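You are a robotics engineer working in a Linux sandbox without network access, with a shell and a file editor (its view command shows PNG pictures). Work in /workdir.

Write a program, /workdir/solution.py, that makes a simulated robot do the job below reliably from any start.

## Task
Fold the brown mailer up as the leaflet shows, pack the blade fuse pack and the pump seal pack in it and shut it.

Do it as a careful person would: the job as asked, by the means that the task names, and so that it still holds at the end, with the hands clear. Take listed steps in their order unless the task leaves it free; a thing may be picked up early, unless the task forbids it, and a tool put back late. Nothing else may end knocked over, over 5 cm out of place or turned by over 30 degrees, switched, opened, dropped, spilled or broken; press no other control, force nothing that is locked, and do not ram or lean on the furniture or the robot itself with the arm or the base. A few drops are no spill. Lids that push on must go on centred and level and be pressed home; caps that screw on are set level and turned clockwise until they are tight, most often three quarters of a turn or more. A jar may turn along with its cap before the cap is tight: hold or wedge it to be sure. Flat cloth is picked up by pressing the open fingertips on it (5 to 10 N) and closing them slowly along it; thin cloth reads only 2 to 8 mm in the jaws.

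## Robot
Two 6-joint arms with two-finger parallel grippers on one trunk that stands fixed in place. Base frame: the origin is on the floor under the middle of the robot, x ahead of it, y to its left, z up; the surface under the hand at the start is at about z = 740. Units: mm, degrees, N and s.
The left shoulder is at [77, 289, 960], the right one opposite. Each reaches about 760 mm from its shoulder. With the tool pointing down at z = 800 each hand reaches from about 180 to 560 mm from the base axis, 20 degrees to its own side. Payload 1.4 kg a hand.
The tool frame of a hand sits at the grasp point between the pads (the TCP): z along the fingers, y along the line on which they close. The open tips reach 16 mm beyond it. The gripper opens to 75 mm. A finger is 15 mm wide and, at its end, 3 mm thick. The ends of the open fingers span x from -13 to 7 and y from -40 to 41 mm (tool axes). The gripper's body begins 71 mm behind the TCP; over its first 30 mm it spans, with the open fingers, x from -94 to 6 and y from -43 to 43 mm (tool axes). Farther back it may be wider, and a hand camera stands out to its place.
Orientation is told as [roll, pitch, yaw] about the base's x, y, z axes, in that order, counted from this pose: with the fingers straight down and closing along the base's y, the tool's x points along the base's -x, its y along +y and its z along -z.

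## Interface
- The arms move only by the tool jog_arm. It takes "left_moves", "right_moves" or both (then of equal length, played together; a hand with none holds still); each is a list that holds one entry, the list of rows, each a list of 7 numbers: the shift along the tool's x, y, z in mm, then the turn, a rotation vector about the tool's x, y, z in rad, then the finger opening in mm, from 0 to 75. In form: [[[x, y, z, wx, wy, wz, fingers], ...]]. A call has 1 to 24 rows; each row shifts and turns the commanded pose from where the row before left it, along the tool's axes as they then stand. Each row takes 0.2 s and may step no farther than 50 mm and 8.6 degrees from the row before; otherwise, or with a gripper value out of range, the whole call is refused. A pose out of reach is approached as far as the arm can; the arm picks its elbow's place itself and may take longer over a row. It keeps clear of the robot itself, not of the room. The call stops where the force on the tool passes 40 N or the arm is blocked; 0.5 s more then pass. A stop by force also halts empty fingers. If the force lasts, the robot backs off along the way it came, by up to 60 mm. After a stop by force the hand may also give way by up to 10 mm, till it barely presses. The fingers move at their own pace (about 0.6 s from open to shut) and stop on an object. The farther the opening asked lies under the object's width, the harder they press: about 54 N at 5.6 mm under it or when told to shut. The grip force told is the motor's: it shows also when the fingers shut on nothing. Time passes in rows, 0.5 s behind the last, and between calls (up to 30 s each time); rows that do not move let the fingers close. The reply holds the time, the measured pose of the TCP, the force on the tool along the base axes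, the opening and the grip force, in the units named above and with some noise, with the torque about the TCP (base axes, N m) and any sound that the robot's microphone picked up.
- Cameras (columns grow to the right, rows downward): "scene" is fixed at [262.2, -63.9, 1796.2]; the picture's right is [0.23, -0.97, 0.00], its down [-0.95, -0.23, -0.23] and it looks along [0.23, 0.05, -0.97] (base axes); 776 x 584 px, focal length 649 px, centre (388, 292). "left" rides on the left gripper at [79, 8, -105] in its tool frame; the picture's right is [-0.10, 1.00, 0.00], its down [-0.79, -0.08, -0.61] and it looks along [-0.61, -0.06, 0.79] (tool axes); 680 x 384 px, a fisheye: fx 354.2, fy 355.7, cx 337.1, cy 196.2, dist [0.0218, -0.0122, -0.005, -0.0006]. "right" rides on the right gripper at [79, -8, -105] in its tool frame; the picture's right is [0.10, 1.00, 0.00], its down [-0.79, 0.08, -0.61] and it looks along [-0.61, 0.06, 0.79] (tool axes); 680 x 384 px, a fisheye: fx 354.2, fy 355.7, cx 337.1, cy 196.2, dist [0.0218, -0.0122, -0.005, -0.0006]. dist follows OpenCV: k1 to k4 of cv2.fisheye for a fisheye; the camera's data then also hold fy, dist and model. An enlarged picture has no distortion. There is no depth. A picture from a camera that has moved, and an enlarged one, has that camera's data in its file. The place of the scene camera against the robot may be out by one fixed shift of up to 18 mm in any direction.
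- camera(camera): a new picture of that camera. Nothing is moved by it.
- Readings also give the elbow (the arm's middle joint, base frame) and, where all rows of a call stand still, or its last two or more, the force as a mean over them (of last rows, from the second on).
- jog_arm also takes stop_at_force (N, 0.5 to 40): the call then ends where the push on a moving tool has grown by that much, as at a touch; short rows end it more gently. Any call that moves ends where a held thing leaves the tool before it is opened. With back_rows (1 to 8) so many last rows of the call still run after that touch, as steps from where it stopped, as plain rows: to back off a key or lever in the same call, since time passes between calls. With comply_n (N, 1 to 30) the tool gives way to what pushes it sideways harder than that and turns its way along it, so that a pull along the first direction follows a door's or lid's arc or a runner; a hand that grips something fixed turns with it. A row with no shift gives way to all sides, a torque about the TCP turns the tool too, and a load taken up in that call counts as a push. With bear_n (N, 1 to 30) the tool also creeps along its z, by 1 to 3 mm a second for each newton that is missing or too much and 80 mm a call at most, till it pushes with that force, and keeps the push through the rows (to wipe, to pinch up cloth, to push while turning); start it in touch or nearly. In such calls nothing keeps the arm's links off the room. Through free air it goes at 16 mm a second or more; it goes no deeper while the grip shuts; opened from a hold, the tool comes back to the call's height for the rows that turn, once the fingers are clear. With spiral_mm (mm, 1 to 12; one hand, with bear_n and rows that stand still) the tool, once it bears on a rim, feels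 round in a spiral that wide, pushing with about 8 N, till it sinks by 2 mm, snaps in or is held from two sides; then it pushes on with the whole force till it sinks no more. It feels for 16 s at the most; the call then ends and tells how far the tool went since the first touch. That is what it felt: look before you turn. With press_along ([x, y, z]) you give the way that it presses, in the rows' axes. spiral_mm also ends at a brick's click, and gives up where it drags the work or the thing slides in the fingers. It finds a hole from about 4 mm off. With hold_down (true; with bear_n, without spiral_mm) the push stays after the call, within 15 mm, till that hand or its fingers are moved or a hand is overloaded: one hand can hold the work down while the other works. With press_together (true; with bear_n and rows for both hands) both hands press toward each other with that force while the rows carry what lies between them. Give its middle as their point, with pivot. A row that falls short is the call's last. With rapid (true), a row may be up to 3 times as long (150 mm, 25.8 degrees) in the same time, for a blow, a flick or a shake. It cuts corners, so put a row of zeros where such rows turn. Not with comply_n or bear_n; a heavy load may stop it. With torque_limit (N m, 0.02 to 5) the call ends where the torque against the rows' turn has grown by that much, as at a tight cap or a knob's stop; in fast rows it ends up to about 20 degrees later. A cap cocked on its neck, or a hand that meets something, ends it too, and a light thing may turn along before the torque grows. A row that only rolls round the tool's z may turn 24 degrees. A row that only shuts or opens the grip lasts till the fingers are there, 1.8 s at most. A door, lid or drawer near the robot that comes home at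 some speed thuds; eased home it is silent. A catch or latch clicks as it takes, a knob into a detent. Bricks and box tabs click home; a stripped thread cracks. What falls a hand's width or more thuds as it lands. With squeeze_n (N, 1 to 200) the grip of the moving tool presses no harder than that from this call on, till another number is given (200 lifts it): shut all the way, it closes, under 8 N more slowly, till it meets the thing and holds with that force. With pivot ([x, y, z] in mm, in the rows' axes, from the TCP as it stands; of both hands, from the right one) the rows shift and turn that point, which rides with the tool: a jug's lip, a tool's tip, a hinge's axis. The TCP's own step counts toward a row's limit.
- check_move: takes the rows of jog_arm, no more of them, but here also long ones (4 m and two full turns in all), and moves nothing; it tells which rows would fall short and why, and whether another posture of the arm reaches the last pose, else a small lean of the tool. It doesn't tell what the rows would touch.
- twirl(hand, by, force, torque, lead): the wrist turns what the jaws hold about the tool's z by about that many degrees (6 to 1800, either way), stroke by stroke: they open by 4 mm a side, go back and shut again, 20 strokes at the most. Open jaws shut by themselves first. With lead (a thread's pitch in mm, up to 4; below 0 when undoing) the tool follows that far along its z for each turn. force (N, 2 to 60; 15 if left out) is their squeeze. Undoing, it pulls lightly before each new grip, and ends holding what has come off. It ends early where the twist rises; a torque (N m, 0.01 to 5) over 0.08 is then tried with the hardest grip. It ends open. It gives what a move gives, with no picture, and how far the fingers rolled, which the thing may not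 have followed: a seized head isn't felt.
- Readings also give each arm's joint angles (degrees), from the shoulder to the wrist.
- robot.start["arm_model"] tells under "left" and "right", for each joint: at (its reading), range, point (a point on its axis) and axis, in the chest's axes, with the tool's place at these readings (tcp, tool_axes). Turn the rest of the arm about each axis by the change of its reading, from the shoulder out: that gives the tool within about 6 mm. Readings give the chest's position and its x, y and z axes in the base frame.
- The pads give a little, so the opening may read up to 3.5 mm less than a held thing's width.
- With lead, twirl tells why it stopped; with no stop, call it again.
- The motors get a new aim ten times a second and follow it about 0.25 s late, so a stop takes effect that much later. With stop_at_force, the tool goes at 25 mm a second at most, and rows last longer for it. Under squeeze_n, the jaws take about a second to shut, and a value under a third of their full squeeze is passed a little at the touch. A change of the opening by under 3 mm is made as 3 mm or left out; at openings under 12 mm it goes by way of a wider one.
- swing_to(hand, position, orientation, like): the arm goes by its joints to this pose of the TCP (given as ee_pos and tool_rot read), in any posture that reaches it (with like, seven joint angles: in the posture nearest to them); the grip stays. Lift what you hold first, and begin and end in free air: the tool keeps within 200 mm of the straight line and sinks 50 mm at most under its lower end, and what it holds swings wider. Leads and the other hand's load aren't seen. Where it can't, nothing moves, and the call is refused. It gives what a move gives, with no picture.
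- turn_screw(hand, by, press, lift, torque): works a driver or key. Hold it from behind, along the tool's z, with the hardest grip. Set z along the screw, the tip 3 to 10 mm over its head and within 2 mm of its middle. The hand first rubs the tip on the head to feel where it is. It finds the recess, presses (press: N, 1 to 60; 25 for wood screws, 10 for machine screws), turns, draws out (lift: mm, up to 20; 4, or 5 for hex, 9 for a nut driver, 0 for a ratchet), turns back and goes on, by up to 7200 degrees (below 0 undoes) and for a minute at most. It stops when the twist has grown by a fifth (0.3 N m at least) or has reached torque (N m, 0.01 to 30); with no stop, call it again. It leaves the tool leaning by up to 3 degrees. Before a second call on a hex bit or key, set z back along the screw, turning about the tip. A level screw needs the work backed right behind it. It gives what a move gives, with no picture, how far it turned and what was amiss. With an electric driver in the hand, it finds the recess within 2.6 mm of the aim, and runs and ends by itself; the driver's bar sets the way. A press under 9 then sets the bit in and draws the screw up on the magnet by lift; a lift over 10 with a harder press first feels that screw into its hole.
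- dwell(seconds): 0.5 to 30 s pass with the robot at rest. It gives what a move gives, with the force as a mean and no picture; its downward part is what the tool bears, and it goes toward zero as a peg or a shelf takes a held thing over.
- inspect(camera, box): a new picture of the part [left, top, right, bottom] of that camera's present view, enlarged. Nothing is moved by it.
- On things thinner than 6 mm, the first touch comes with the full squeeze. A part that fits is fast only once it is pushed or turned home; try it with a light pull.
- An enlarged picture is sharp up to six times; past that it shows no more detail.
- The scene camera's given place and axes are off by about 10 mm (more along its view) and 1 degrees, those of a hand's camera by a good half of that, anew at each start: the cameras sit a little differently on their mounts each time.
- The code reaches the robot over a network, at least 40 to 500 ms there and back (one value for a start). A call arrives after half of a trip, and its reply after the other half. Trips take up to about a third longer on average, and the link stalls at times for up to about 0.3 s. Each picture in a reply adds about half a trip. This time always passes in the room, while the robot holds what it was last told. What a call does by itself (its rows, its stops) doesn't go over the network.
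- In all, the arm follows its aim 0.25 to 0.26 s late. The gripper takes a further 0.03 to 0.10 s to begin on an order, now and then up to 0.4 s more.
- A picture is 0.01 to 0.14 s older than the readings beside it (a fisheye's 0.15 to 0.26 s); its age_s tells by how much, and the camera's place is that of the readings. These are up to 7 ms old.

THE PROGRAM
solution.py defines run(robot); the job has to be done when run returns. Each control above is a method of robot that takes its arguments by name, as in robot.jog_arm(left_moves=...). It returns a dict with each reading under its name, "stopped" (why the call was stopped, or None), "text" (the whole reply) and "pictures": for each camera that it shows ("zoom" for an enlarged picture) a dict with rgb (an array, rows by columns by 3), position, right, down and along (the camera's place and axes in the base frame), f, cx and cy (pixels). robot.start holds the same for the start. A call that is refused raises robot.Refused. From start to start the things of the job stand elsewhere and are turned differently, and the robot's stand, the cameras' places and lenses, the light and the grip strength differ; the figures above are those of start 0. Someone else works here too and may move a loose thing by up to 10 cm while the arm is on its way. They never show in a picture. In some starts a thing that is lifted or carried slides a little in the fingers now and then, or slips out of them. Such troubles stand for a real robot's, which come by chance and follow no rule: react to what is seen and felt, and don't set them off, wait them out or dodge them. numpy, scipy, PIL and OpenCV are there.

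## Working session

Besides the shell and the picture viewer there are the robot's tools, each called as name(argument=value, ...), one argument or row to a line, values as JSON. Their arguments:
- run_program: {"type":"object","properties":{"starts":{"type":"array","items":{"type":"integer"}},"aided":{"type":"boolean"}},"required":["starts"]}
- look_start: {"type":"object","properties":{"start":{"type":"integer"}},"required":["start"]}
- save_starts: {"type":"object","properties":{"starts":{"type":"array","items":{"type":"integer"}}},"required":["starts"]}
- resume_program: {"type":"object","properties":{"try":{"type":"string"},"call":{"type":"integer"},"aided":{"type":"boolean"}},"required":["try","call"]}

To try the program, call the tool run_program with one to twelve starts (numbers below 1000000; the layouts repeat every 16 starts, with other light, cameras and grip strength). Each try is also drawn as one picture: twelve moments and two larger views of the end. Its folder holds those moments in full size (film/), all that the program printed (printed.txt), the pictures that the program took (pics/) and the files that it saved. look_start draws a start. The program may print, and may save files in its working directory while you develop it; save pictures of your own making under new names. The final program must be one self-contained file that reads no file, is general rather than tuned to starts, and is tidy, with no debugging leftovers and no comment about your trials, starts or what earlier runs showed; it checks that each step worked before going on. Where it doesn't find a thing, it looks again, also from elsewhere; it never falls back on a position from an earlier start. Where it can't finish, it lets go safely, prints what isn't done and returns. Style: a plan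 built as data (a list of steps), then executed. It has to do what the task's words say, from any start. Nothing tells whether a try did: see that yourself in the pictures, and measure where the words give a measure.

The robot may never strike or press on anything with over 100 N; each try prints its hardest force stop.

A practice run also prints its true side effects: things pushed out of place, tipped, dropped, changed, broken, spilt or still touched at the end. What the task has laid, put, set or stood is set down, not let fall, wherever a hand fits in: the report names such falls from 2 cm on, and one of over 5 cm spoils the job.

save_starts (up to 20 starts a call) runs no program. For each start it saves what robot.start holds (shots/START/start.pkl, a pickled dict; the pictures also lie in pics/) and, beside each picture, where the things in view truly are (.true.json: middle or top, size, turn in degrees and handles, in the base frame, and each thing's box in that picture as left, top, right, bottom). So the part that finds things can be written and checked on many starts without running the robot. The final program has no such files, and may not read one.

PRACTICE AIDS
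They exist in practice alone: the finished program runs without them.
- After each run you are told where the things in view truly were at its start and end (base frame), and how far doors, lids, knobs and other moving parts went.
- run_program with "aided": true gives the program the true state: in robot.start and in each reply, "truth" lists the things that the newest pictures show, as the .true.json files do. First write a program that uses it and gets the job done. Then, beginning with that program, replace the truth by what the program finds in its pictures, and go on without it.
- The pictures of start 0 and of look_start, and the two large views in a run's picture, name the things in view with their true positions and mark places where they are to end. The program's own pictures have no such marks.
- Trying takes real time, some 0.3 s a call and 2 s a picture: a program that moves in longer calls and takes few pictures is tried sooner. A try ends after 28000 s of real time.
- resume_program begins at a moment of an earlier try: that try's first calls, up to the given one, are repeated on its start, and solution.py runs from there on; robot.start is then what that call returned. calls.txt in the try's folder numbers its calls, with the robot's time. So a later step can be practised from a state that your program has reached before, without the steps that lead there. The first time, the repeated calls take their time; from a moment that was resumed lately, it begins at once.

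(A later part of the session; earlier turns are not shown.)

run_program(
  starts=[100,101,102,103,104,105,106,107,108,109,110,111],
  aided=false,
)

```text
start 100: the program ran to its end; ended at 1291 s after 652 calls; force stops 0; side effects: none; picture: runs/085_start100/film.png
truly, at the start (base frame, mm): brown mailer middle [360.0, -90.0, 741.0], turned -75.0 degrees; blade fuse pack middle [350.0, 284.0, 749.0], turned -24.0 degrees; brown mailer inside top [363.0, -89.0, 743.0], turned -75.0 degrees; pump seal pack middle [403.0, -410.0, 749.0], turned -88.0 degrees; brown mailer left front ear middle [245.0, 4.0, 741.0], turned to -0.0 degrees (shut 90.0, open 0.0); brown mailer left outer wall middle [326.0, 36.0, 741.0], turned to -0.0 degrees (shut 90.0, open 0.0); brown mailer left wall top middle [317.0, 69.0, 741.0], turned to 0.0 degrees (shut 90.0, open 0.0); brown mailer left inner wall middle [308.0, 103.0, 741.0], turned to 0.0 degrees (shut 90.0, open 0.0); brown mailer left back ear middle [412.0, 48.0, 741.0], turned to 0.0 degrees (shut 90.0, open 0.0); brown mailer front wall middle [275.0, -112.0, 741.0], turned to 0.0 degrees (shut 90.0, open 0.0); brown mailer right front ear middle [307.0, -228.0, 741.0], turned to -0.0 degrees (shut 90.0, open 0.0); brown mailer back wall middle [445.0, -67.0, 741.0], turned to -0.0 degrees (shut 90.0, open 0.0); brown mailer right outer wall middle [393.0, -215.0, 741.0], turned to -0.0 degrees (shut 90.0, open 0.0); brown mailer right wall top middle [402.0, -249.0, 741.0], turned to 0.0 degrees (shut 90.0, open 0.0); brown mailer right inner wall middle [411.0, -282.0, 741.0], turned to 0.0 degrees (shut 90.0, open 0.0); brown mailer left lid wing middle [500.0, 62.0, 741.0],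 turned to 0.0 degrees (shut 90.0, open 0.0)
truly, at the end (base frame, mm): brown mailer middle [370.0, -5.0, 741.0], turned -92.0 degrees; brown mailer right wall top middle [366.0, -100.0, 805.0], turned to 87.9 degrees (shut 90.0, open 0.0); brown mailer left wall top middle [373.0, 91.0, 804.0], turned to 91.9 degrees (shut 90.0, open 0.0); brown mailer right front ear middle [334.0, -98.0, 772.0], turned to 89.5 degrees (shut 90.0, open 0.0); brown mailer right outer wall middle [366.0, -103.0, 773.0], turned to 89.6 degrees (shut 90.0, open 0.0); brown mailer left front ear middle [341.0, 92.0, 772.0], turned to 89.5 degrees (shut 90.0, open 0.0); brown mailer right inner wall middle [366.0, -96.0, 774.0], turned to 91.4 degrees (shut 90.0, open 0.0); brown mailer left outer wall middle [373.0, 94.0, 773.0], turned to 89.6 degrees (shut 90.0, open 0.0); brown mailer right lid wing middle [367.0, -90.0, 779.0], turned to 94.8 degrees (shut 90.0, open 0.0); brown mailer left inner wall middle [373.0, 87.0, 773.0], turned to 87.5 degrees (shut 90.0, open 0.0); brown mailer left lid wing middle [373.0, 81.0, 779.0], turned to 94.2 degrees (shut 90.0, open 0.0)
truly, parts that move: brown mailer left front ear turns from 90 (shut) to 0 (open) degrees: -0 at the start, -11.4 to 152.8 on the way, 89.5 at the end; brown mailer left outer wall turns from 90 (shut) to 0 (open) degrees: -0 at the start, -0.3 to 90.4 on the way, 89.6 at the end; brown mailer left wall top turns from 90 (shut) to 0 (open) degrees: 0 at the start, -0.3 to 99 on the way, 91.9 at the end; brown mailer left inner wall turns from 90 (shut) to 0 (open) degrees: 0 at the start, 0 to 111.1 on the way, 87.5 at the end; brown mailer left back ear turns from 90 (shut) to 0 (open) degrees: 0 at the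 start, -7.7 to 159.5 on the way, 89.5 at the end; brown mailer front wall turns from 90 (shut) to 0 (open) degrees: 0 at the start, 0 to 141.8 on the way, 89.2 at the end; brown mailer right front ear turns from 90 (shut) to 0 (open) degrees: -0 at the start, -11.4 to 151.2 on the way, 89.5 at the end; brown mailer back wall turns from 90 (shut) to 0 (open) degrees: -0 at the start, -0 to 98.2 on the way, 91.2 at the end
The mailer is folded, packed and shut.

start 101: the program ran to its end; ended at 1237 s after 644 calls; force stops 0; side effects: none; picture: runs/085_start101/film.png
truly, at the start (base frame, mm): brown mailer middle [414.0, -7.0, 741.0], turned -112.0 degrees; blade fuse pack middle [478.0, 349.0, 749.0], turned -58.0 degrees; brown mailer inside top [417.0, -9.0, 743.0], turned -112.0 degrees; pump seal pack middle [449.0, -270.0, 749.0], turned -82.0 degrees; brown mailer left front ear middle [378.0, 136.0, 741.0], turned to -0.0 degrees (shut 90.0, open 0.0); brown mailer left outer wall middle [462.0, 113.0, 741.0], turned to -0.0 degrees (shut 90.0, open 0.0); brown mailer left wall top middle [475.0, 145.0, 741.0], turned to 0.0 degrees (shut 90.0, open 0.0); brown mailer left inner wall middle [488.0, 177.0, 741.0], turned to 0.0 degrees (shut 90.0, open 0.0); brown mailer front wall middle [332.0, 25.0, 741.0], turned to 0.0 degrees (shut 90.0, open 0.0); brown mailer left back ear middle [539.0, 71.0, 741.0], turned to 0.0 degrees (shut 90.0, open 0.0); brown mailer back wall middle [495.0, -40.0, 741.0], turned to -0.0 degrees (shut 90.0, open 0.0); brown mailer right front ear middle [288.0, -86.0, 741.0], turned to -0.0 degrees (shut 90.0, open 0.0); brown mailer right inner wall middle [339.0, -192.0, 741.0], turned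 to 0.0 degrees (shut 90.0, open 0.0); brown mailer right outer wall middle [365.0, -128.0, 741.0], turned to -0.0 degrees (shut 90.0, open 0.0); brown mailer left lid wing middle [617.0, 29.0, 741.0], turned to 0.0 degrees (shut 90.0, open 0.0); brown mailer right wall top middle [352.0, -160.0, 741.0], turned to 0.0 degrees (shut 90.0, open 0.0)
truly, at the end (base frame, mm): brown mailer middle [357.0, -10.0, 741.0], turned -89.0 degrees; brown mailer right wall top middle [358.0, -105.0, 805.0], turned to 88.0 degrees (shut 90.0, open 0.0); brown mailer right front ear middle [326.0, -105.0, 772.0], turned to 89.5 degrees (shut 90.0, open 0.0); brown mailer right outer wall middle [358.0, -108.0, 773.0], turned to 89.6 degrees (shut 90.0, open 0.0); brown mailer right inner wall middle [358.0, -101.0, 774.0], turned to 91.3 degrees (shut 90.0, open 0.0); brown mailer right lid wing middle [359.0, -95.0, 779.0], turned to 93.2 degrees (shut 90.0, open 0.0); brown mailer left wall top middle [356.0, 85.0, 805.0], turned to 89.1 degrees (shut 90.0, open 0.0); brown mailer left front ear middle [324.0, 85.0, 772.0], turned to 89.5 degrees (shut 90.0, open 0.0); brown mailer left outer wall middle [356.0, 89.0, 773.0], turned to 89.6 degrees (shut 90.0, open 0.0); brown mailer left inner wall middle [356.0, 82.0, 774.0], turned to 90.3 degrees (shut 90.0, open 0.0); brown mailer left lid wing middle [357.0, 75.0, 779.0], turned to 95.3 degrees (shut 90.0, open 0.0); brown mailer lid middle [357.0, -10.0, 802.0], turned to 91.2 degrees (shut 90.0, open 0.0); brown mailer front wall middle [300.0, -11.0, 773.0], turned to 89.2 degrees (shut 90.0, open 0.0); brown mailer tuck flap middle [303.0, -11.0, 772.0], turned to 88.4 degrees (shut 90.0, open 0.0)
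truly, parts that move: brown mailer left front ear turns from 90 (shut) to 0 (open) degrees: -0 at the start, -10.8 to 154.2 on the way, 89.5 at the end; brown mailer left outer wall turns from 90 (shut) to 0 (open) degrees: -0 at the start, -0.3 to 90.4 on the way, 89.6 at the end; brown mailer left wall top turns from 90 (shut) to 0 (open) degrees: 0 at the start, -0.3 to 99.4 on the way, 89.1 at the end; brown mailer left inner wall turns from 90 (shut) to 0 (open) degrees: 0 at the start, 0 to 109.6 on the way, 90.3 at the end; brown mailer front wall turns from 90 (shut) to 0 (open) degrees: 0 at the start, -0.7 to 141.6 on the way, 89.2 at the end; brown mailer left back ear turns from 90 (shut) to 0 (open) degrees: 0 at the start, -7.9 to 153 on the way, 89.5 at the end; brown mailer back wall turns from 90 (shut) to 0 (open) degrees: -0 at the start, -0 to 98.2 on the way, 91.2 at the end; brown mailer right front ear turns from 90 (shut) to 0 (open) degrees: -0 at the start, -10.8 to 153.6 on the way, 89.5 at the end
The mailer is folded, packed and shut.

start 102: the program ran to its end; ended at 1421 s after 647 calls; force stops 0; side effects: none; picture: runs/085_start102/film.png
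truly, at the start (base frame, mm): brown mailer middle [321.0, -76.0, 741.0], turned -93.0 degrees; blade fuse pack middle [345.0, 234.0, 749.0], turned 136.0 degrees; brown mailer inside top [325.0, -76.0, 743.0], turned -93.0 degrees; pump seal pack middle [405.0, -422.0, 749.0], turned -58.0 degrees; brown mailer right wall top middle [312.0, -241.0, 741.0], turned to 0.0 degrees (shut 90.0, open 0.0); brown mailer right outer wall middle [314.0, -206.0, 741.0], turned to -0.0 degrees (shut 90.0, open 0.0); brown mailer left front ear middle [242.0, 48.0, 741.0], turned to -0.0 degrees (shut 90.0, open 0.0); brown mailer right inner wall middle [310.0, -275.0, 741.0], turned to 0.0 degrees (shut 90.0, open 0.0); brown mailer left outer wall middle [329.0, 54.0, 741.0], turned to -0.0 degrees (shut 90.0, open 0.0); brown mailer right back ear middle [401.0, -201.0, 741.0], turned to 0.0 degrees (shut 90.0, open 0.0); brown mailer left wall top middle [331.0, 88.0, 741.0], turned to 0.0 degrees (shut 90.0, open 0.0); brown mailer right front ear middle [228.0, -191.0, 741.0], turned to -0.0 degrees (shut 90.0, open 0.0); brown mailer front wall middle [234.0, -71.0, 741.0], turned to 0.0 degrees (shut 90.0, open 0.0); brown mailer left inner wall middle [333.0, 123.0, 741.0], turned to 0.0 degrees (shut 90.0, open 0.0); brown mailer left back ear middle [415.0, 39.0, 741.0], turned to 0.0 degrees (shut 90.0, open 0.0); brown mailer back wall middle [410.0, -81.0, 741.0], turned to -0.0 degrees (shut 90.0, open 0.0)
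truly, at the end (base frame, mm): brown mailer middle [353.0, -13.0, 741.0], turned -92.0 degrees; brown mailer right wall top middle [350.0, -108.0, 805.0], turned to 88.2 degrees (shut 90.0, open 0.0); brown mailer right outer wall middle [350.0, -111.0, 773.0], turned to 89.6 degrees (shut 90.0, open 0.0); brown mailer right inner wall middle [350.0, -104.0, 774.0], turned to 91.2 degrees (shut 90.0, open 0.0); brown mailer right lid wing middle [351.0, -98.0, 779.0], turned to 93.8 degrees (shut 90.0, open 0.0); brown mailer left wall top middle [356.0, 82.0, 805.0], turned to 88.6 degrees (shut 90.0, open 0.0); brown mailer left outer wall middle [356.0, 86.0, 773.0], turned to 89.6 degrees (shut 90.0, open 0.0); brown mailer left inner wall middle [355.0, 78.0, 774.0], turned to 90.8 degrees (shut 90.0, open 0.0); brown mailer left lid wing middle [356.0, 72.0, 779.0], turned to 94.0 degrees (shut 90.0, open 0.0); brown mailer lid middle [353.0, -13.0, 802.0], turned to 91.2 degrees (shut 90.0, open 0.0)
truly, parts that move: brown mailer right wall top turns from 90 (shut) to 0 (open) degrees: 0 at the start, -0.3 to 89.5 on the way, 88.2 at the end; brown mailer right outer wall turns from 90 (shut) to 0 (open) degrees: -0 at the start, -0 to 90.5 on the way, 89.6 at the end; brown mailer left front ear turns from 90 (shut) to 0 (open) degrees: -0 at the start, -12.4 to 147.9 on the way, 89.5 at the end; brown mailer right inner wall turns from 90 (shut) to 0 (open) degrees: 0 at the start, 0 to 110.9 on the way, 91.2 at the end; brown mailer left outer wall turns from 90 (shut) to 0 (open) degrees: -0 at the start, -0.3 to 90.4 on the way, 89.6 at the end; brown mailer right back ear turns from 90 (shut) to 0 (open) degrees: 0 at the start, -7.7 to 150.4 on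 the way, 89.5 at the end; brown mailer left wall top turns from 90 (shut) to 0 (open) degrees: 0 at the start, -0.3 to 99.5 on the way, 88.6 at the end; brown mailer right front ear turns from 90 (shut) to 0 (open) degrees: -0 at the start, -12.4 to 153.7 on the way, 89.5 at the end
The mailer is folded, packed and shut.

start 103: the program ran to its end; ended at 152 s after 79 calls; force stops 0; side effects: none; picture: runs/085_start103/film.png
truly, at the start (base frame, mm): brown mailer middle [473.0, -67.0, 741.0], turned -80.0 degrees; blade fuse pack middle [517.0, 267.0, 749.0], turned -96.0 degrees; brown mailer inside top [477.0, -67.0, 743.0], turned -80.0 degrees; pump seal pack middle [526.0, -492.0, 749.0], turned -83.0 degrees; brown mailer right front ear middle [410.0, -201.0, 741.0], turned to -0.0 degrees (shut 90.0, open 0.0); brown mailer front wall middle [387.0, -83.0, 741.0], turned to 0.0 degrees (shut 90.0, open 0.0); brown mailer right outer wall middle [497.0, -195.0, 741.0], turned to -0.0 degrees (shut 90.0, open 0.0); brown mailer right wall top middle [503.0, -230.0, 741.0], turned to 0.0 degrees (shut 90.0, open 0.0); brown mailer right inner wall middle [509.0, -263.0, 741.0], turned to 0.0 degrees (shut 90.0, open 0.0); brown mailer left front ear middle [366.0, 35.0, 741.0], turned to -0.0 degrees (shut 90.0, open 0.0); brown mailer right back ear middle [580.0, -170.0, 741.0], turned to 0.0 degrees (shut 90.0, open 0.0); brown mailer back wall middle [560.0, -51.0, 741.0], turned to -0.0 degrees (shut 90.0, open 0.0); brown mailer left outer wall middle [450.0, 60.0, 741.0], turned to -0.0 degrees (shut 90.0, open 0.0); brown mailer left wall top middle [444.0, 95.0, 741.0], turned to 0.0 degrees (shut 90.0, open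 0.0); brown mailer left back ear middle [537.0, 66.0, 741.0], turned to 0.0 degrees (shut 90.0, open 0.0); brown mailer right lid wing middle [665.0, -144.0, 741.0], turned to 0.0 degrees (shut 90.0, open 0.0)
truly, at the end (base frame, mm): brown mailer middle [473.0, -67.0, 741.0], turned -80.0 degrees; blade fuse pack middle [517.0, 267.0, 749.0], turned -96.0 degrees; brown mailer inside top [477.0, -67.0, 743.0], turned -80.0 degrees; pump seal pack middle [526.0, -492.0, 749.0], turned -83.0 degrees; brown mailer right front ear middle [410.0, -201.0, 741.0], turned to -0.0 degrees (shut 90.0, open 0.0); brown mailer right inner wall middle [509.0, -263.0, 741.0], turned to 0.0 degrees (shut 90.0, open 0.0); brown mailer right wall top middle [503.0, -230.0, 741.0], turned to 0.0 degrees (shut 90.0, open 0.0); brown mailer right outer wall middle [497.0, -195.0, 741.0], turned to -0.0 degrees (shut 90.0, open 0.0); brown mailer left inner wall middle [437.0, 128.0, 741.0], turned to 0.0 degrees (shut 90.0, open 0.0); brown mailer front wall middle [387.0, -83.0, 741.0], turned to 0.0 degrees (shut 90.0, open 0.0); brown mailer left wall top middle [444.0, 95.0, 741.0], turned to 0.0 degrees (shut 90.0, open 0.0); brown mailer right back ear middle [580.0, -170.0, 741.0], turned to 0.0 degrees (shut 90.0, open 0.0)
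truly, parts that move: brown mailer right front ear turns from 90 (shut) to 0 (open) degrees: -0 at the start, -0 to -0 on the way, -0 at the end; brown mailer front wall turns from 90 (shut) to 0 (open) degrees: 0 at the start, 0 to 0 on the way, 0 at the end; brown mailer right outer wall turns from 90 (shut) to 0 (open) degrees: -0 at the start, -0 to -0 on the way, -0 at the end; brown mailer right wall top turns from 90 (shut) to 0 (open) degrees: 0 at the start, 0 to 0 on the way, 0 at the end; brown mailer right inner wall turns from 90 (shut) to 0 (open) degrees: 0 at the start, 0 to 0 on the way, 0 at the end; brown mailer left front ear turns from 90 (shut) to 0 (open) degrees: -0 at the start, -0 to -0 on the way, -0 at the end; brown mailer right back ear turns from 90 (shut) to 0 (open) degrees: 0 at the start, 0 to 0 on the way, 0 at the end; brown mailer back wall turns from 90 (shut) to 0 (open) degrees: -0 at the start, -0 to -0 on the way, -0 at the end
Stopped: could not find the blank.
Not done: find the blank; clear the blade fuse pack away; clear the pump seal pack away; slide the blank to the middle; calibrate the arms there; square the blank; lift the front and back walls; fold the back wall up; fold the front wall up; straighten the back wall; fold the right back ear in; straighten the front wall; fold the right front ear in; straighten the back wall; fold the left back ear in; straighten the front wall; fold the left front ear in; straighten the back wall; lift the right side; roll the right side wall in; lock the right side wall; lean the lid back; lift the left side; roll the left side wall in; lock the left side wall; pack the blade fuse pack; pack the pump seal pack; crease the left wing; fold the left wing; crease the right wing; fold the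 right wing; fold the tuck flap; tilt the lid; shut the lid.

start 104: the program ran to its end; ended at 1261 s after 703 calls; force stops 0; side effects: none; picture: runs/085_start104/film.png
truly, at the start (base frame, mm): brown mailer middle [468.0, 72.0, 741.0], turned -58.0 degrees; blade fuse pack middle [467.0, 336.0, 749.0], turned 96.0 degrees; brown mailer inside top [472.0, 75.0, 743.0], turned -58.0 degrees; pump seal pack middle [496.0, -269.0, 749.0], turned -55.0 degrees; brown mailer right front ear middle [457.0, -75.0, 741.0], turned to -0.0 degrees (shut 90.0, open 0.0); brown mailer front wall middle [394.0, 26.0, 741.0], turned to 0.0 degrees (shut 90.0, open 0.0); brown mailer left front ear middle [332.0, 129.0, 741.0], turned to -0.0 degrees (shut 90.0, open 0.0); brown mailer right outer wall middle [536.0, -38.0, 741.0], turned to -0.0 degrees (shut 90.0, open 0.0); brown mailer right wall top middle [555.0, -68.0, 741.0], turned to 0.0 degrees (shut 90.0, open 0.0); brown mailer right inner wall middle [573.0, -97.0, 741.0], turned to 0.0 degrees (shut 90.0, open 0.0); brown mailer left outer wall middle [400.0, 183.0, 741.0], turned to -0.0 degrees (shut 90.0, open 0.0); brown mailer left inner wall middle [364.0, 242.0, 741.0], turned to 0.0 degrees (shut 90.0, open 0.0); brown mailer right back ear middle [605.0, 16.0, 741.0], turned to 0.0 degrees (shut 90.0, open 0.0); brown mailer back wall middle [543.0, 119.0, 741.0], turned to -0.0 degrees (shut 90.0, open 0.0); brown mailer left wall top middle [382.0, 213.0, 741.0], turned to 0.0 degrees (shut 90.0, open 0.0); brown mailer left back ear middle [479.0, 220.0, 741.0], turned to 0.0 degrees (shut 90.0, open 0.0)
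truly, at the end (base frame, mm): brown mailer middle [391.0, -1.0, 741.0], turned -92.0 degrees; brown mailer left wall top middle [394.0, 94.0, 805.0], turned to 88.5 degrees (shut 90.0, open 0.0); brown mailer right wall top middle [389.0, -96.0, 805.0], turned to 87.5 degrees (shut 90.0, open 0.0); brown mailer left front ear middle [362.0, 95.0, 772.0], turned to 89.5 degrees (shut 90.0, open 0.0); brown mailer right front ear middle [357.0, -95.0, 772.0], turned to 89.5 degrees (shut 90.0, open 0.0); brown mailer left outer wall middle [394.0, 98.0, 773.0], turned to 89.6 degrees (shut 90.0, open 0.0); brown mailer right outer wall middle [388.0, -99.0, 773.0], turned to 89.6 degrees (shut 90.0, open 0.0); brown mailer left inner wall middle [394.0, 90.0, 774.0], turned to 90.8 degrees (shut 90.0, open 0.0); brown mailer right inner wall middle [389.0, -92.0, 774.0], turned to 91.9 degrees (shut 90.0, open 0.0); brown mailer left lid wing middle [394.0, 85.0, 779.0], turned to 93.5 degrees (shut 90.0, open 0.0); brown mailer right lid wing middle [390.0, -86.0, 779.0], turned to 94.4 degrees (shut 90.0, open 0.0)
truly, parts that move: brown mailer right front ear turns from 90 (shut) to 0 (open) degrees: -0 at the start, -12.7 to 152.5 on the way, 89.5 at the end; brown mailer front wall turns from 90 (shut) to 0 (open) degrees: 0 at the start, 0 to 142.5 on the way, 89.2 at the end; brown mailer left front ear turns from 90 (shut) to 0 (open) degrees: -0 at the start, -12.7 to 151.2 on the way, 89.5 at the end; brown mailer right outer wall turns from 90 (shut) to 0 (open) degrees: -0 at the start, -0 to 90.4 on the way, 89.6 at the end; brown mailer right wall top turns from 90 (shut) to 0 (open) degrees: 0 at the start, -0.3 to 88.7 on the way, 87.5 at the end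; brown mailer right inner wall turns from 90 (shut) to 0 (open) degrees: 0 at the start, 0 to 111.8 on the way, 91.9 at the end; brown mailer left outer wall turns from 90 (shut) to 0 (open) degrees: -0 at the start, -0.3 to 90.4 on the way, 89.6 at the end; brown mailer left inner wall turns from 90 (shut) to 0 (open) degrees: 0 at the start, 0 to 112.3 on the way, 90.8 at the end
The mailer is folded, packed and shut.

start 105: the program ran to its end; ended at 1257 s after 681 calls; force stops 0; side effects: none; picture: runs/085_start105/film.png
truly, at the start (base frame, mm): brown mailer middle [486.0, 45.0, 741.0], turned -151.0 degrees; blade fuse pack middle [458.0, 309.0, 749.0], turned -114.0 degrees; brown mailer inside top [488.0, 41.0, 743.0], turned -151.0 degrees; pump seal pack middle [454.0, -340.0, 749.0], turned -109.0 degrees; brown mailer right inner wall middle [311.0, -51.0, 741.0], turned to 0.0 degrees (shut 90.0, open 0.0); brown mailer right wall top middle [341.0, -34.0, 741.0], turned to 0.0 degrees (shut 90.0, open 0.0); brown mailer right outer wall middle [372.0, -18.0, 741.0], turned to -0.0 degrees (shut 90.0, open 0.0); brown mailer right back ear middle [422.0, -89.0, 741.0], turned to 0.0 degrees (shut 90.0, open 0.0); brown mailer right front ear middle [339.0, 63.0, 741.0], turned to -0.0 degrees (shut 90.0, open 0.0); brown mailer right lid wing middle [473.0, -161.0, 741.0], turned to 0.0 degrees (shut 90.0, open 0.0); brown mailer back wall middle [528.0, -33.0, 741.0], turned to -0.0 degrees (shut 90.0, open 0.0); brown mailer lid middle [570.0, -108.0, 741.0], turned to -0.0 degrees (shut 90.0, open 0.0); brown mailer front wall middle [444.0, 122.0, 741.0], turned to 0.0 degrees (shut 90.0, open 0.0); brown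 mailer tuck flap middle [609.0, -181.0, 741.0], turned to -0.0 degrees (shut 90.0, open 0.0); brown mailer left back ear middle [633.0, 26.0, 741.0], turned to 0.0 degrees (shut 90.0, open 0.0); brown mailer left lid wing middle [666.0, -56.0, 741.0], turned to 0.0 degrees (shut 90.0, open 0.0)
truly, at the end (base frame, mm): brown mailer middle [367.0, -8.0, 741.0], turned -92.0 degrees; brown mailer right wall top middle [363.0, -103.0, 805.0], turned to 88.2 degrees (shut 90.0, open 0.0); brown mailer left wall top middle [371.0, 87.0, 805.0], turned to 89.0 degrees (shut 90.0, open 0.0); brown mailer left front ear middle [339.0, 88.0, 772.0], turned to 89.5 degrees (shut 90.0, open 0.0); brown mailer right front ear middle [331.0, -102.0, 772.0], turned to 89.5 degrees (shut 90.0, open 0.0); brown mailer right outer wall middle [362.0, -107.0, 773.0], turned to 89.6 degrees (shut 90.0, open 0.0); brown mailer left outer wall middle [371.0, 90.0, 773.0], turned to 89.6 degrees (shut 90.0, open 0.0); brown mailer right inner wall middle [363.0, -99.0, 774.0], turned to 91.2 degrees (shut 90.0, open 0.0); brown mailer left inner wall middle [371.0, 83.0, 774.0], turned to 90.4 degrees (shut 90.0, open 0.0); brown mailer left lid wing middle [371.0, 77.0, 779.0], turned to 94.1 degrees (shut 90.0, open 0.0); brown mailer right lid wing middle [364.0, -93.0, 779.0], turned to 95.7 degrees (shut 90.0, open 0.0)
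truly, parts that move: brown mailer right inner wall turns from 90 (shut) to 0 (open) degrees: 0 at the start, 0 to 114.4 on the way, 91.2 at the end; brown mailer right wall top turns from 90 (shut) to 0 (open) degrees: 0 at the start, -0.4 to 89.2 on the way, 88.2 at the end; brown mailer right outer wall turns from 90 (shut) to 0 (open) degrees: -0 at the start, -0 to 90.5 on the way, 89.6 at the end; brown mailer right back ear turns from 90 (shut) to 0 (open) degrees: 0 at the start, -7.9 to 152.2 on the way, 89.5 at the end; brown mailer right front ear turns from 90 (shut) to 0 (open) degrees: -0 at the start, -12.2 to 157.4 on the way, 89.5 at the end; brown mailer right lid wing turns from 90 (shut) to 0 (open) degrees: 0 at the start, -0.8 to 159.7 on the way, 95.7 at the end; brown mailer back wall turns from 90 (shut) to 0 (open) degrees: -0 at the start, -0 to 98.2 on the way, 91.2 at the end; brown mailer lid turns from 90 (shut) to 0 (open) degrees: -0 at the start, -0.1 to 91.2 on the way, 91.2 at the end
The mailer is folded, packed and shut.

start 106: the program ran to its end; ended at 1284 s after 649 calls; force stops 0; side effects: none; picture: runs/085_start106/film.png
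truly, at the start (base frame, mm): brown mailer middle [333.0, -35.0, 741.0], turned -104.0 degrees; blade fuse pack middle [376.0, 289.0, 749.0], turned -100.0 degrees; brown mailer inside top [337.0, -36.0, 743.0], turned -104.0 degrees; pump seal pack middle [348.0, -417.0, 749.0], turned -102.0 degrees; brown mailer right wall top middle [293.0, -195.0, 741.0], turned to 0.0 degrees (shut 90.0, open 0.0); brown mailer right inner wall middle [285.0, -228.0, 741.0], turned to 0.0 degrees (shut 90.0, open 0.0); brown mailer right outer wall middle [301.0, -161.0, 741.0], turned to -0.0 degrees (shut 90.0, open 0.0); brown mailer right back ear middle [388.0, -172.0, 741.0], turned to 0.0 degrees (shut 90.0, open 0.0); brown mailer right front ear middle [220.0, -130.0, 741.0], turned to -0.0 degrees (shut 90.0, open 0.0); brown mailer left front ear middle [279.0, 103.0, 741.0], turned to -0.0 degrees (shut 90.0, open 0.0); brown mailer right lid wing middle [476.0, -184.0, 741.0], turned to 0.0 degrees (shut 90.0, open 0.0); brown mailer front wall middle [248.0, -13.0, 741.0], turned to 0.0 degrees (shut 90.0, open 0.0); brown mailer left outer wall middle [365.0, 91.0, 741.0], turned to -0.0 degrees (shut 90.0, open 0.0); brown mailer back wall middle [419.0, -56.0, 741.0], turned to -0.0 degrees (shut 90.0, open 0.0); brown mailer left wall top middle [374.0, 125.0, 741.0], turned to 0.0 degrees (shut 90.0, open 0.0); brown mailer left inner wall middle [382.0, 158.0, 741.0], turned to 0.0 degrees (shut 90.0, open 0.0)
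truly, at the end (base frame, mm): brown mailer right wall top middle [388.0, -94.0, 805.0], turned to 88.7 degrees (shut 90.0, open 0.0); brown mailer left wall top middle [406.0, 96.0, 805.0], turned to 88.7 degrees (shut 90.0, open 0.0); brown mailer left front ear middle [374.0, 98.0, 772.0], turned to 89.5 degrees (shut 90.0, open 0.0); brown mailer right front ear middle [356.0, -91.0, 772.0], turned to 89.5 degrees (shut 90.0, open 0.0); brown mailer right outer wall middle [388.0, -97.0, 773.0], turned to 89.6 degrees (shut 90.0, open 0.0); brown mailer left outer wall middle [406.0, 99.0, 773.0], turned to 89.6 degrees (shut 90.0, open 0.0); brown mailer right inner wall middle [388.0, -90.0, 774.0], turned to 90.6 degrees (shut 90.0, open 0.0); brown mailer right lid wing middle [390.0, -84.0, 779.0], turned to 94.3 degrees (shut 90.0, open 0.0); brown mailer left inner wall middle [405.0, 92.0, 774.0], turned to 90.7 degrees (shut 90.0, open 0.0); brown mailer left lid wing middle [406.0, 86.0, 779.0], turned to 93.3 degrees (shut 90.0, open 0.0)
truly, parts that move: brown mailer right wall top turns from 90 (shut) to 0 (open) degrees: 0 at the start, -0.3 to 88.9 on the way, 88.7 at the end; brown mailer right inner wall turns from 90 (shut) to 0 (open) degrees: 0 at the start, 0 to 113.8 on the way, 90.6 at the end; brown mailer right outer wall turns from 90 (shut) to 0 (open) degrees: -0 at the start, -0 to 90.4 on the way, 89.6 at the end; brown mailer right back ear turns from 90 (shut) to 0 (open) degrees: 0 at the start, -8 to 153.1 on the way, 89.5 at the end; brown mailer right front ear turns from 90 (shut) to 0 (open) degrees: -0 at the start, -10.2 to 152.3 on the way, 89.5 at the end; brown mailer left front ear turns from 90 (shut) to 0 (open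) degrees: -0 at the start, -10.2 to 149.5 on the way, 89.5 at the end; brown mailer right lid wing turns from 90 (shut) to 0 (open) degrees: 0 at the start, -1.1 to 157.5 on the way, 94.3 at the end; brown mailer front wall turns from 90 (shut) to 0 (open) degrees: 0 at the start, 0 to 141.3 on the way, 89.2 at the end
The mailer is folded, packed and shut.

start 107: the program ran to its end; ended at 1176 s after 646 calls; force stops 0; side effects: none; picture: runs/085_start107/film.png
truly, at the start (base frame, mm): brown mailer middle [297.0, 18.0, 741.0], turned -97.0 degrees; blade fuse pack middle [356.0, 364.0, 749.0], turned -99.0 degrees; brown mailer inside top [301.0, 18.0, 743.0], turned -97.0 degrees; pump seal pack middle [293.0, -334.0, 749.0], turned -81.0 degrees; brown mailer left wall top middle [317.0, 182.0, 741.0], turned to 0.0 degrees (shut 90.0, open 0.0); brown mailer right outer wall middle [282.0, -111.0, 741.0], turned to -0.0 degrees (shut 90.0, open 0.0); brown mailer left inner wall middle [321.0, 216.0, 741.0], turned to 0.0 degrees (shut 90.0, open 0.0); brown mailer right back ear middle [369.0, -111.0, 741.0], turned to 0.0 degrees (shut 90.0, open 0.0); brown mailer left outer wall middle [313.0, 147.0, 741.0], turned to -0.0 degrees (shut 90.0, open 0.0); brown mailer right wall top middle [278.0, -146.0, 741.0], turned to 0.0 degrees (shut 90.0, open 0.0); brown mailer left back ear middle [397.0, 127.0, 741.0], turned to 0.0 degrees (shut 90.0, open 0.0); brown mailer right inner wall middle [274.0, -180.0, 741.0], turned to 0.0 degrees (shut 90.0, open 0.0); brown mailer right front ear middle [197.0, -91.0, 741.0], turned to -0.0 degrees (shut 90.0, open 0.0); brown mailer back wall middle [385.0, 8.0, 741.0],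 turned to -0.0 degrees (shut 90.0, open 0.0); brown mailer left front ear middle [225.0, 147.0, 741.0], turned to -0.0 degrees (shut 90.0, open 0.0); brown mailer right lid wing middle [458.0, -112.0, 741.0], turned to 0.0 degrees (shut 90.0, open 0.0)
truly, at the end (base frame, mm): brown mailer middle [376.0, -19.0, 741.0], turned -92.0 degrees; brown mailer right wall top middle [373.0, -114.0, 805.0], turned to 87.2 degrees (shut 90.0, open 0.0); brown mailer right front ear middle [341.0, -113.0, 772.0], turned to 89.5 degrees (shut 90.0, open 0.0); brown mailer right outer wall middle [373.0, -117.0, 773.0], turned to 89.6 degrees (shut 90.0, open 0.0); brown mailer left wall top middle [378.0, 76.0, 805.0], turned to 88.4 degrees (shut 90.0, open 0.0); brown mailer right inner wall middle [373.0, -110.0, 774.0], turned to 92.1 degrees (shut 90.0, open 0.0); brown mailer right lid wing middle [374.0, -104.0, 779.0], turned to 94.0 degrees (shut 90.0, open 0.0); brown mailer left outer wall middle [378.0, 80.0, 773.0], turned to 89.6 degrees (shut 90.0, open 0.0); brown mailer left inner wall middle [378.0, 73.0, 774.0], turned to 90.9 degrees (shut 90.0, open 0.0); brown mailer left lid wing middle [379.0, 67.0, 779.0], turned to 93.6 degrees (shut 90.0, open 0.0)
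truly, parts that move: brown mailer left wall top turns from 90 (shut) to 0 (open) degrees: 0 at the start, -0.3 to 98.3 on the way, 88.4 at the end; brown mailer right outer wall turns from 90 (shut) to 0 (open) degrees: -0 at the start, -0 to 90.4 on the way, 89.6 at the end; brown mailer left inner wall turns from 90 (shut) to 0 (open) degrees: 0 at the start, 0 to 107.4 on the way, 90.9 at the end; brown mailer right back ear turns from 90 (shut) to 0 (open) degrees: 0 at the start, -7.9 to 166.1 on the way, 89.5 at the end; brown mailer left outer wall turns from 90 (shut) to 0 (open) degrees: -0 at the start, -0.3 to 90.4 on the way, 89.6 at the end; brown mailer right wall top turns from 90 (shut) to 0 (open) degrees: 0 at the start, -0.3 to 88.3 on the way, 87.2 at the end; brown mailer left back ear turns from 90 (shut) to 0 (open) degrees: 0 at the start, -7.9 to 157.6 on the way, 89.5 at the end; brown mailer right inner wall turns from 90 (shut) to 0 (open) degrees: 0 at the start, 0 to 118.2 on the way, 92.1 at the end
The mailer is folded, packed and shut.

start 108: the program ran to its end; ended at 1180 s after 661 calls; force stops 0; side effects: none; picture: runs/085_start108/film.png
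truly, at the start (base frame, mm): brown mailer middle [423.0, -52.0, 741.0], turned -79.0 degrees; blade fuse pack middle [403.0, 315.0, 749.0], turned -10.0 degrees; brown mailer inside top [427.0, -51.0, 743.0], turned -79.0 degrees; pump seal pack middle [416.0, -358.0, 749.0], turned -89.0 degrees; brown mailer right front ear middle [360.0, -186.0, 741.0], turned to -0.0 degrees (shut 90.0, open 0.0); brown mailer left front ear middle [316.0, 50.0, 741.0], turned to -0.0 degrees (shut 90.0, open 0.0); brown mailer left wall top middle [393.0, 110.0, 741.0], turned to 0.0 degrees (shut 90.0, open 0.0); brown mailer left inner wall middle [386.0, 144.0, 741.0], turned to 0.0 degrees (shut 90.0, open 0.0); brown mailer left outer wall middle [399.0, 76.0, 741.0], turned to -0.0 degrees (shut 90.0, open 0.0); brown mailer right outer wall middle [447.0, -180.0, 741.0], turned to -0.0 degrees (shut 90.0, open 0.0); brown mailer front wall middle [337.0, -68.0, 741.0], turned to 0.0 degrees (shut 90.0, open 0.0); brown mailer right wall top middle [454.0, -214.0, 741.0], turned to 0.0 degrees (shut 90.0, open 0.0); brown mailer right inner wall middle [460.0, -248.0, 741.0], turned to 0.0 degrees (shut 90.0, open 0.0); brown mailer left back ear middle [486.0, 82.0, 741.0], turned to 0.0 degrees (shut 90.0, open 0.0); brown mailer right back ear middle [531.0, -154.0, 741.0], turned to 0.0 degrees (shut 90.0, open 0.0); brown mailer back wall middle [510.0, -35.0, 741.0], turned to -0.0 degrees (shut 90.0, open 0.0)
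truly, at the end (base frame, mm): brown mailer middle [371.0, -13.0, 741.0], turned -90.0 degrees; brown mailer right wall top middle [372.0, -108.0, 805.0], turned to 87.8 degrees (shut 90.0, open 0.0); brown mailer right front ear middle [340.0, -108.0, 772.0], turned to 89.5 degrees (shut 90.0, open 0.0); brown mailer right outer wall middle [372.0, -112.0, 773.0], turned to 89.6 degrees (shut 90.0, open 0.0); brown mailer right inner wall middle [372.0, -105.0, 774.0], turned to 91.5 degrees (shut 90.0, open 0.0); brown mailer right lid wing middle [373.0, -99.0, 779.0], turned to 93.1 degrees (shut 90.0, open 0.0); brown mailer left wall top middle [371.0, 82.0, 805.0], turned to 89.4 degrees (shut 90.0, open 0.0); brown mailer left front ear middle [339.0, 82.0, 772.0], turned to 89.5 degrees (shut 90.0, open 0.0); brown mailer left outer wall middle [371.0, 85.0, 773.0], turned to 89.6 degrees (shut 90.0, open 0.0); brown mailer left inner wall middle [371.0, 78.0, 774.0], turned to 90.0 degrees (shut 90.0, open 0.0); brown mailer left lid wing middle [372.0, 72.0, 779.0], turned to 95.4 degrees (shut 90.0, open 0.0); brown mailer lid middle [372.0, -13.0, 802.0], turned to 91.2 degrees (shut 90.0, open 0.0); brown mailer front wall middle [315.0, -13.0, 773.0], turned to 89.2 degrees (shut 90.0, open 0.0); brown mailer tuck flap middle [318.0, -13.0, 772.0], turned to 88.4 degrees (shut 90.0, open 0.0)
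truly, parts that move: brown mailer right front ear turns from 90 (shut) to 0 (open) degrees: -0 at the start, -12 to 149.1 on the way, 89.5 at the end; brown mailer left front ear turns from 90 (shut) to 0 (open) degrees: -0 at the start, -12 to 149.3 on the way, 89.5 at the end; brown mailer left wall top turns from 90 (shut) to 0 (open) degrees: 0 at the start, -0.4 to 99.3 on the way, 89.4 at the end; brown mailer left inner wall turns from 90 (shut) to 0 (open) degrees: 0 at the start, 0 to 109 on the way, 90 at the end; brown mailer left outer wall turns from 90 (shut) to 0 (open) degrees: -0 at the start, -0.3 to 90.4 on the way, 89.6 at the end; brown mailer right outer wall turns from 90 (shut) to 0 (open) degrees: -0 at the start, -0 to 90.4 on the way, 89.6 at the end; brown mailer front wall turns from 90 (shut) to 0 (open) degrees: 0 at the start, 0 to 142.1 on the way, 89.2 at the end; brown mailer right wall top turns from 90 (shut) to 0 (open) degrees: 0 at the start, -0.3 to 89.8 on the way, 87.8 at the end
The mailer is folded, packed and shut.

start 109: the program ran to its end; ended at 1528 s after 725 calls; force stops 0; side effects: none; picture: runs/085_start109/film.png
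truly, at the start (base frame, mm): brown mailer middle [287.0, -42.0, 741.0], turned -86.0 degrees; blade fuse pack middle [302.0, 243.0, 749.0], turned -10.0 degrees; brown mailer inside top [291.0, -42.0, 743.0], turned -86.0 degrees; pump seal pack middle [314.0, -417.0, 749.0], turned -99.0 degrees; brown mailer right inner wall middle [301.0, -241.0, 741.0], turned to 0.0 degrees (shut 90.0, open 0.0); brown mailer left outer wall middle [278.0, 87.0, 741.0], turned to -0.0 degrees (shut 90.0, open 0.0); brown mailer right wall top middle [299.0, -207.0, 741.0], turned to 0.0 degrees (shut 90.0, open 0.0); brown mailer left wall top middle [275.0, 122.0, 741.0], turned to 0.0 degrees (shut 90.0, open 0.0); brown mailer right outer wall middle [296.0, -172.0, 741.0], turned to -0.0 degrees (shut 90.0, open 0.0); brown mailer left front ear middle [192.0, 71.0, 741.0], turned to -0.0 degrees (shut 90.0, open 0.0); brown mailer left inner wall middle [273.0, 156.0, 741.0], turned to 0.0 degrees (shut 90.0, open 0.0); brown mailer left back ear middle [365.0, 84.0, 741.0], turned to 0.0 degrees (shut 90.0, open 0.0); brown mailer right back ear middle [382.0, -156.0, 741.0], turned to 0.0 degrees (shut 90.0, open 0.0); brown mailer front wall middle [200.0, -49.0, 741.0], turned to 0.0 degrees (shut 90.0, open 0.0); brown mailer right front ear middle [209.0, -168.0, 741.0], turned to -0.0 degrees (shut 90.0, open 0.0); brown mailer back wall middle [375.0, -36.0, 741.0], turned to -0.0 degrees (shut 90.0, open 0.0)
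truly, at the end (base frame, mm): brown mailer middle [420.0, 0.0, 741.0], turned -89.0 degrees; brown mailer right wall top middle [422.0, -95.0, 805.0], turned to 88.1 degrees (shut 90.0, open 0.0); brown mailer right front ear middle [390.0, -95.0, 772.0], turned to 89.5 degrees (shut 90.0, open 0.0); brown mailer left wall top middle [418.0, 96.0, 805.0], turned to 88.1 degrees (shut 90.0, open 0.0); brown mailer right outer wall middle [422.0, -98.0, 773.0], turned to 89.6 degrees (shut 90.0, open 0.0); brown mailer left outer wall middle [418.0, 99.0, 773.0], turned to 89.6 degrees (shut 90.0, open 0.0); brown mailer right inner wall middle [422.0, -91.0, 774.0], turned to 91.3 degrees (shut 90.0, open 0.0); brown mailer right lid wing middle [423.0, -85.0, 779.0], turned to 93.7 degrees (shut 90.0, open 0.0); brown mailer left inner wall middle [418.0, 92.0, 774.0], turned to 91.3 degrees (shut 90.0, open 0.0); brown mailer left lid wing middle [420.0, 86.0, 779.0], turned to 93.6 degrees (shut 90.0, open 0.0)
truly, parts that move: brown mailer right inner wall turns from 90 (shut) to 0 (open) degrees: 0 at the start, 0 to 117.7 on the way, 91.3 at the end; brown mailer left outer wall turns from 90 (shut) to 0 (open) degrees: -0 at the start, -0.2 to 90.4 on the way, 89.6 at the end; brown mailer right wall top turns from 90 (shut) to 0 (open) degrees: 0 at the start, -0.3 to 89 on the way, 88.1 at the end; brown mailer left wall top turns from 90 (shut) to 0 (open) degrees: 0 at the start, -0.3 to 99.3 on the way, 88.1 at the end; brown mailer right outer wall turns from 90 (shut) to 0 (open) degrees: -0 at the start, -0 to 90.5 on the way, 89.6 at the end; brown mailer left front ear turns from 90 (shut) to 0 (open) degrees: -0 at the start, -11.3 to 151 on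 the way, 89.5 at the end; brown mailer left inner wall turns from 90 (shut) to 0 (open) degrees: 0 at the start, 0 to 108.8 on the way, 91.3 at the end; brown mailer left back ear turns from 90 (shut) to 0 (open) degrees: 0 at the start, -8.2 to 153.3 on the way, 89.5 at the end
The mailer is folded, packed and shut.

start 110: the program ran to its end; ended at 1208 s after 665 calls; force stops 0; side effects: none; picture: runs/085_start110/film.png
truly, at the start (base frame, mm): brown mailer middle [311.0, -129.0, 741.0], turned -95.0 degrees; blade fuse pack middle [353.0, 301.0, 749.0], turned 80.0 degrees; brown mailer inside top [315.0, -129.0, 743.0], turned -95.0 degrees; pump seal pack middle [346.0, -446.0, 749.0], turned -57.0 degrees; brown mailer right outer wall middle [300.0, -258.0, 741.0], turned to -0.0 degrees (shut 90.0, open 0.0); brown mailer left wall top middle [325.0, 36.0, 741.0], turned to 0.0 degrees (shut 90.0, open 0.0); brown mailer right back ear middle [387.0, -255.0, 741.0], turned to 0.0 degrees (shut 90.0, open 0.0); brown mailer right wall top middle [297.0, -293.0, 741.0], turned to 0.0 degrees (shut 90.0, open 0.0); brown mailer left front ear middle [235.0, -2.0, 741.0], turned to -0.0 degrees (shut 90.0, open 0.0); brown mailer left inner wall middle [328.0, 70.0, 741.0], turned to 0.0 degrees (shut 90.0, open 0.0); brown mailer left outer wall middle [322.0, 1.0, 741.0], turned to -0.0 degrees (shut 90.0, open 0.0); brown mailer right inner wall middle [295.0, -327.0, 741.0], turned to 0.0 degrees (shut 90.0, open 0.0); brown mailer right front ear middle [215.0, -241.0, 741.0], turned to -0.0 degrees (shut 90.0, open 0.0); brown mailer back wall middle [399.0, -136.0, 741.0], turned to -0.0 degrees (shut 90.0, open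 0.0); brown mailer right lid wing middle [476.0, -253.0, 741.0], turned to 0.0 degrees (shut 90.0, open 0.0); brown mailer left back ear middle [407.0, -16.0, 741.0], turned to 0.0 degrees (shut 90.0, open 0.0)
truly, at the end (base frame, mm): brown mailer middle [366.0, -10.0, 741.0], turned -93.0 degrees; brown mailer right wall top middle [361.0, -106.0, 805.0], turned to 87.6 degrees (shut 90.0, open 0.0); brown mailer right outer wall middle [361.0, -109.0, 773.0], turned to 89.6 degrees (shut 90.0, open 0.0); brown mailer right front ear middle [329.0, -104.0, 772.0], turned to 89.5 degrees (shut 90.0, open 0.0); brown mailer right inner wall middle [361.0, -102.0, 774.0], turned to 91.7 degrees (shut 90.0, open 0.0); brown mailer right lid wing middle [362.0, -95.0, 779.0], turned to 95.4 degrees (shut 90.0, open 0.0); brown mailer left wall top middle [371.0, 85.0, 805.0], turned to 88.6 degrees (shut 90.0, open 0.0); brown mailer left front ear middle [339.0, 86.0, 772.0], turned to 89.5 degrees (shut 90.0, open 0.0); brown mailer left outer wall middle [371.0, 88.0, 773.0], turned to 89.6 degrees (shut 90.0, open 0.0); brown mailer left inner wall middle [371.0, 81.0, 774.0], turned to 90.7 degrees (shut 90.0, open 0.0); brown mailer left lid wing middle [371.0, 75.0, 779.0], turned to 93.5 degrees (shut 90.0, open 0.0); brown mailer lid middle [366.0, -11.0, 802.0], turned to 91.2 degrees (shut 90.0, open 0.0); brown mailer front wall middle [309.0, -7.0, 773.0], turned to 89.2 degrees (shut 90.0, open 0.0); brown mailer tuck flap middle [312.0, -8.0, 772.0], turned to 88.4 degrees (shut 90.0, open 0.0)
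truly, parts that move: brown mailer right outer wall turns from 90 (shut) to 0 (open) degrees: -0 at the start, -0 to 90.4 on the way, 89.6 at the end; brown mailer left wall top turns from 90 (shut) to 0 (open) degrees: 0 at the start, -0.3 to 99.5 on the way, 88.6 at the end; brown mailer right back ear turns from 90 (shut) to 0 (open) degrees: 0 at the start, -8.1 to 146 on the way, 89.5 at the end; brown mailer right wall top turns from 90 (shut) to 0 (open) degrees: 0 at the start, -0.2 to 88.8 on the way, 87.6 at the end; brown mailer left front ear turns from 90 (shut) to 0 (open) degrees: -0 at the start, -10.4 to 152.6 on the way, 89.5 at the end; brown mailer left inner wall turns from 90 (shut) to 0 (open) degrees: 0 at the start, 0 to 107.4 on the way, 90.7 at the end; brown mailer left outer wall turns from 90 (shut) to 0 (open) degrees: -0 at the start, -0.3 to 90.4 on the way, 89.6 at the end; brown mailer right inner wall turns from 90 (shut) to 0 (open) degrees: 0 at the start, 0 to 114 on the way, 91.7 at the end
The mailer is folded, packed and shut.

start 111: the program ran to its end; ended at 1258 s after 648 calls; force stops 0; side effects: none; picture: runs/085_start111/film.png
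truly, at the start (base frame, mm): brown mailer middle [413.0, -31.0, 741.0], turned -127.0 degrees; blade fuse pack middle [449.0, 235.0, 749.0], turned 35.0 degrees; brown mailer inside top [416.0, -34.0, 743.0], turned -127.0 degrees; pump seal pack middle [409.0, -378.0, 749.0], turned -65.0 degrees; brown mailer right back ear middle [410.0, -179.0, 741.0], turned to 0.0 degrees (shut 90.0, open 0.0); brown mailer front wall middle [343.0, 22.0, 741.0], turned to 0.0 degrees (shut 90.0, open 0.0); brown mailer right wall top middle [314.0, -163.0, 741.0], turned to 0.0 degrees (shut 90.0, open 0.0); brown mailer right inner wall middle [293.0, -190.0, 741.0], turned to 0.0 degrees (shut 90.0, open 0.0); brown mailer right outer wall middle [335.0, -135.0, 741.0], turned to -0.0 degrees (shut 90.0, open 0.0); brown mailer left front ear middle [416.0, 117.0, 741.0], turned to -0.0 degrees (shut 90.0, open 0.0); brown mailer right lid wing middle [486.0, -225.0, 741.0], turned to 0.0 degrees (shut 90.0, open 0.0); brown mailer left outer wall middle [492.0, 72.0, 741.0], turned to -0.0 degrees (shut 90.0, open 0.0); brown mailer right front ear middle [272.0, -75.0, 741.0], turned to -0.0 degrees (shut 90.0, open 0.0); brown mailer back wall middle [483.0, -84.0, 741.0], turned to -0.0 degrees (shut 90.0, open 0.0); brown mailer left wall top middle [513.0, 100.0, 741.0], turned to 0.0 degrees (shut 90.0, open 0.0); brown mailer lid middle [552.0, -137.0, 741.0], turned to -0.0 degrees (shut 90.0, open 0.0)
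truly, at the end (base frame, mm): brown mailer middle [369.0, -12.0, 741.0], turned -94.0 degrees; brown mailer right wall top middle [363.0, -107.0, 805.0], turned to 88.2 degrees (shut 90.0, open 0.0); brown mailer right front ear middle [331.0, -105.0, 772.0], turned to 89.5 degrees (shut 90.0, open 0.0); brown mailer right outer wall middle [363.0, -110.0, 773.0], turned to 89.6 degrees (shut 90.0, open 0.0); brown mailer left wall top middle [375.0, 83.0, 805.0], turned to 88.8 degrees (shut 90.0, open 0.0); brown mailer right inner wall middle [363.0, -103.0, 774.0], turned to 91.1 degrees (shut 90.0, open 0.0); brown mailer left front ear middle [343.0, 85.0, 772.0], turned to 89.5 degrees (shut 90.0, open 0.0); brown mailer right lid wing middle [365.0, -97.0, 779.0], turned to 93.8 degrees (shut 90.0, open 0.0); brown mailer left outer wall middle [375.0, 86.0, 773.0], turned to 89.6 degrees (shut 90.0, open 0.0); brown mailer left inner wall middle [375.0, 79.0, 774.0], turned to 90.5 degrees (shut 90.0, open 0.0); brown mailer left lid wing middle [375.0, 73.0, 779.0], turned to 94.1 degrees (shut 90.0, open 0.0)
truly, parts that move: brown mailer right back ear turns from 90 (shut) to 0 (open) degrees: 0 at the start, -8.6 to 149.4 on the way, 89.5 at the end; brown mailer front wall turns from 90 (shut) to 0 (open) degrees: 0 at the start, 0 to 141.5 on the way, 89.2 at the end; brown mailer right wall top turns from 90 (shut) to 0 (open) degrees: 0 at the start, -0.2 to 89.1 on the way, 88.2 at the end; brown mailer right inner wall turns from 90 (shut) to 0 (open) degrees: 0 at the start, 0 to 112.9 on the way, 91.1 at the end; brown mailer right outer wall turns from 90 (shut) to 0 (open) degrees: -0 at the start, -0 to 90.4 on the way, 89.6 at the end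; brown mailer left front ear turns from 90 (shut) to 0 (open) degrees: -0 at the start, -10.8 to 151.9 on the way, 89.5 at the end; brown mailer right lid wing turns from 90 (shut) to 0 (open) degrees: 0 at the start, 0 to 156.7 on the way, 93.8 at the end; brown mailer left outer wall turns from 90 (shut) to 0 (open) degrees: -0 at the start, -0.2 to 90.4 on the way, 89.6 at the end
The mailer is folded, packed and shut.
```

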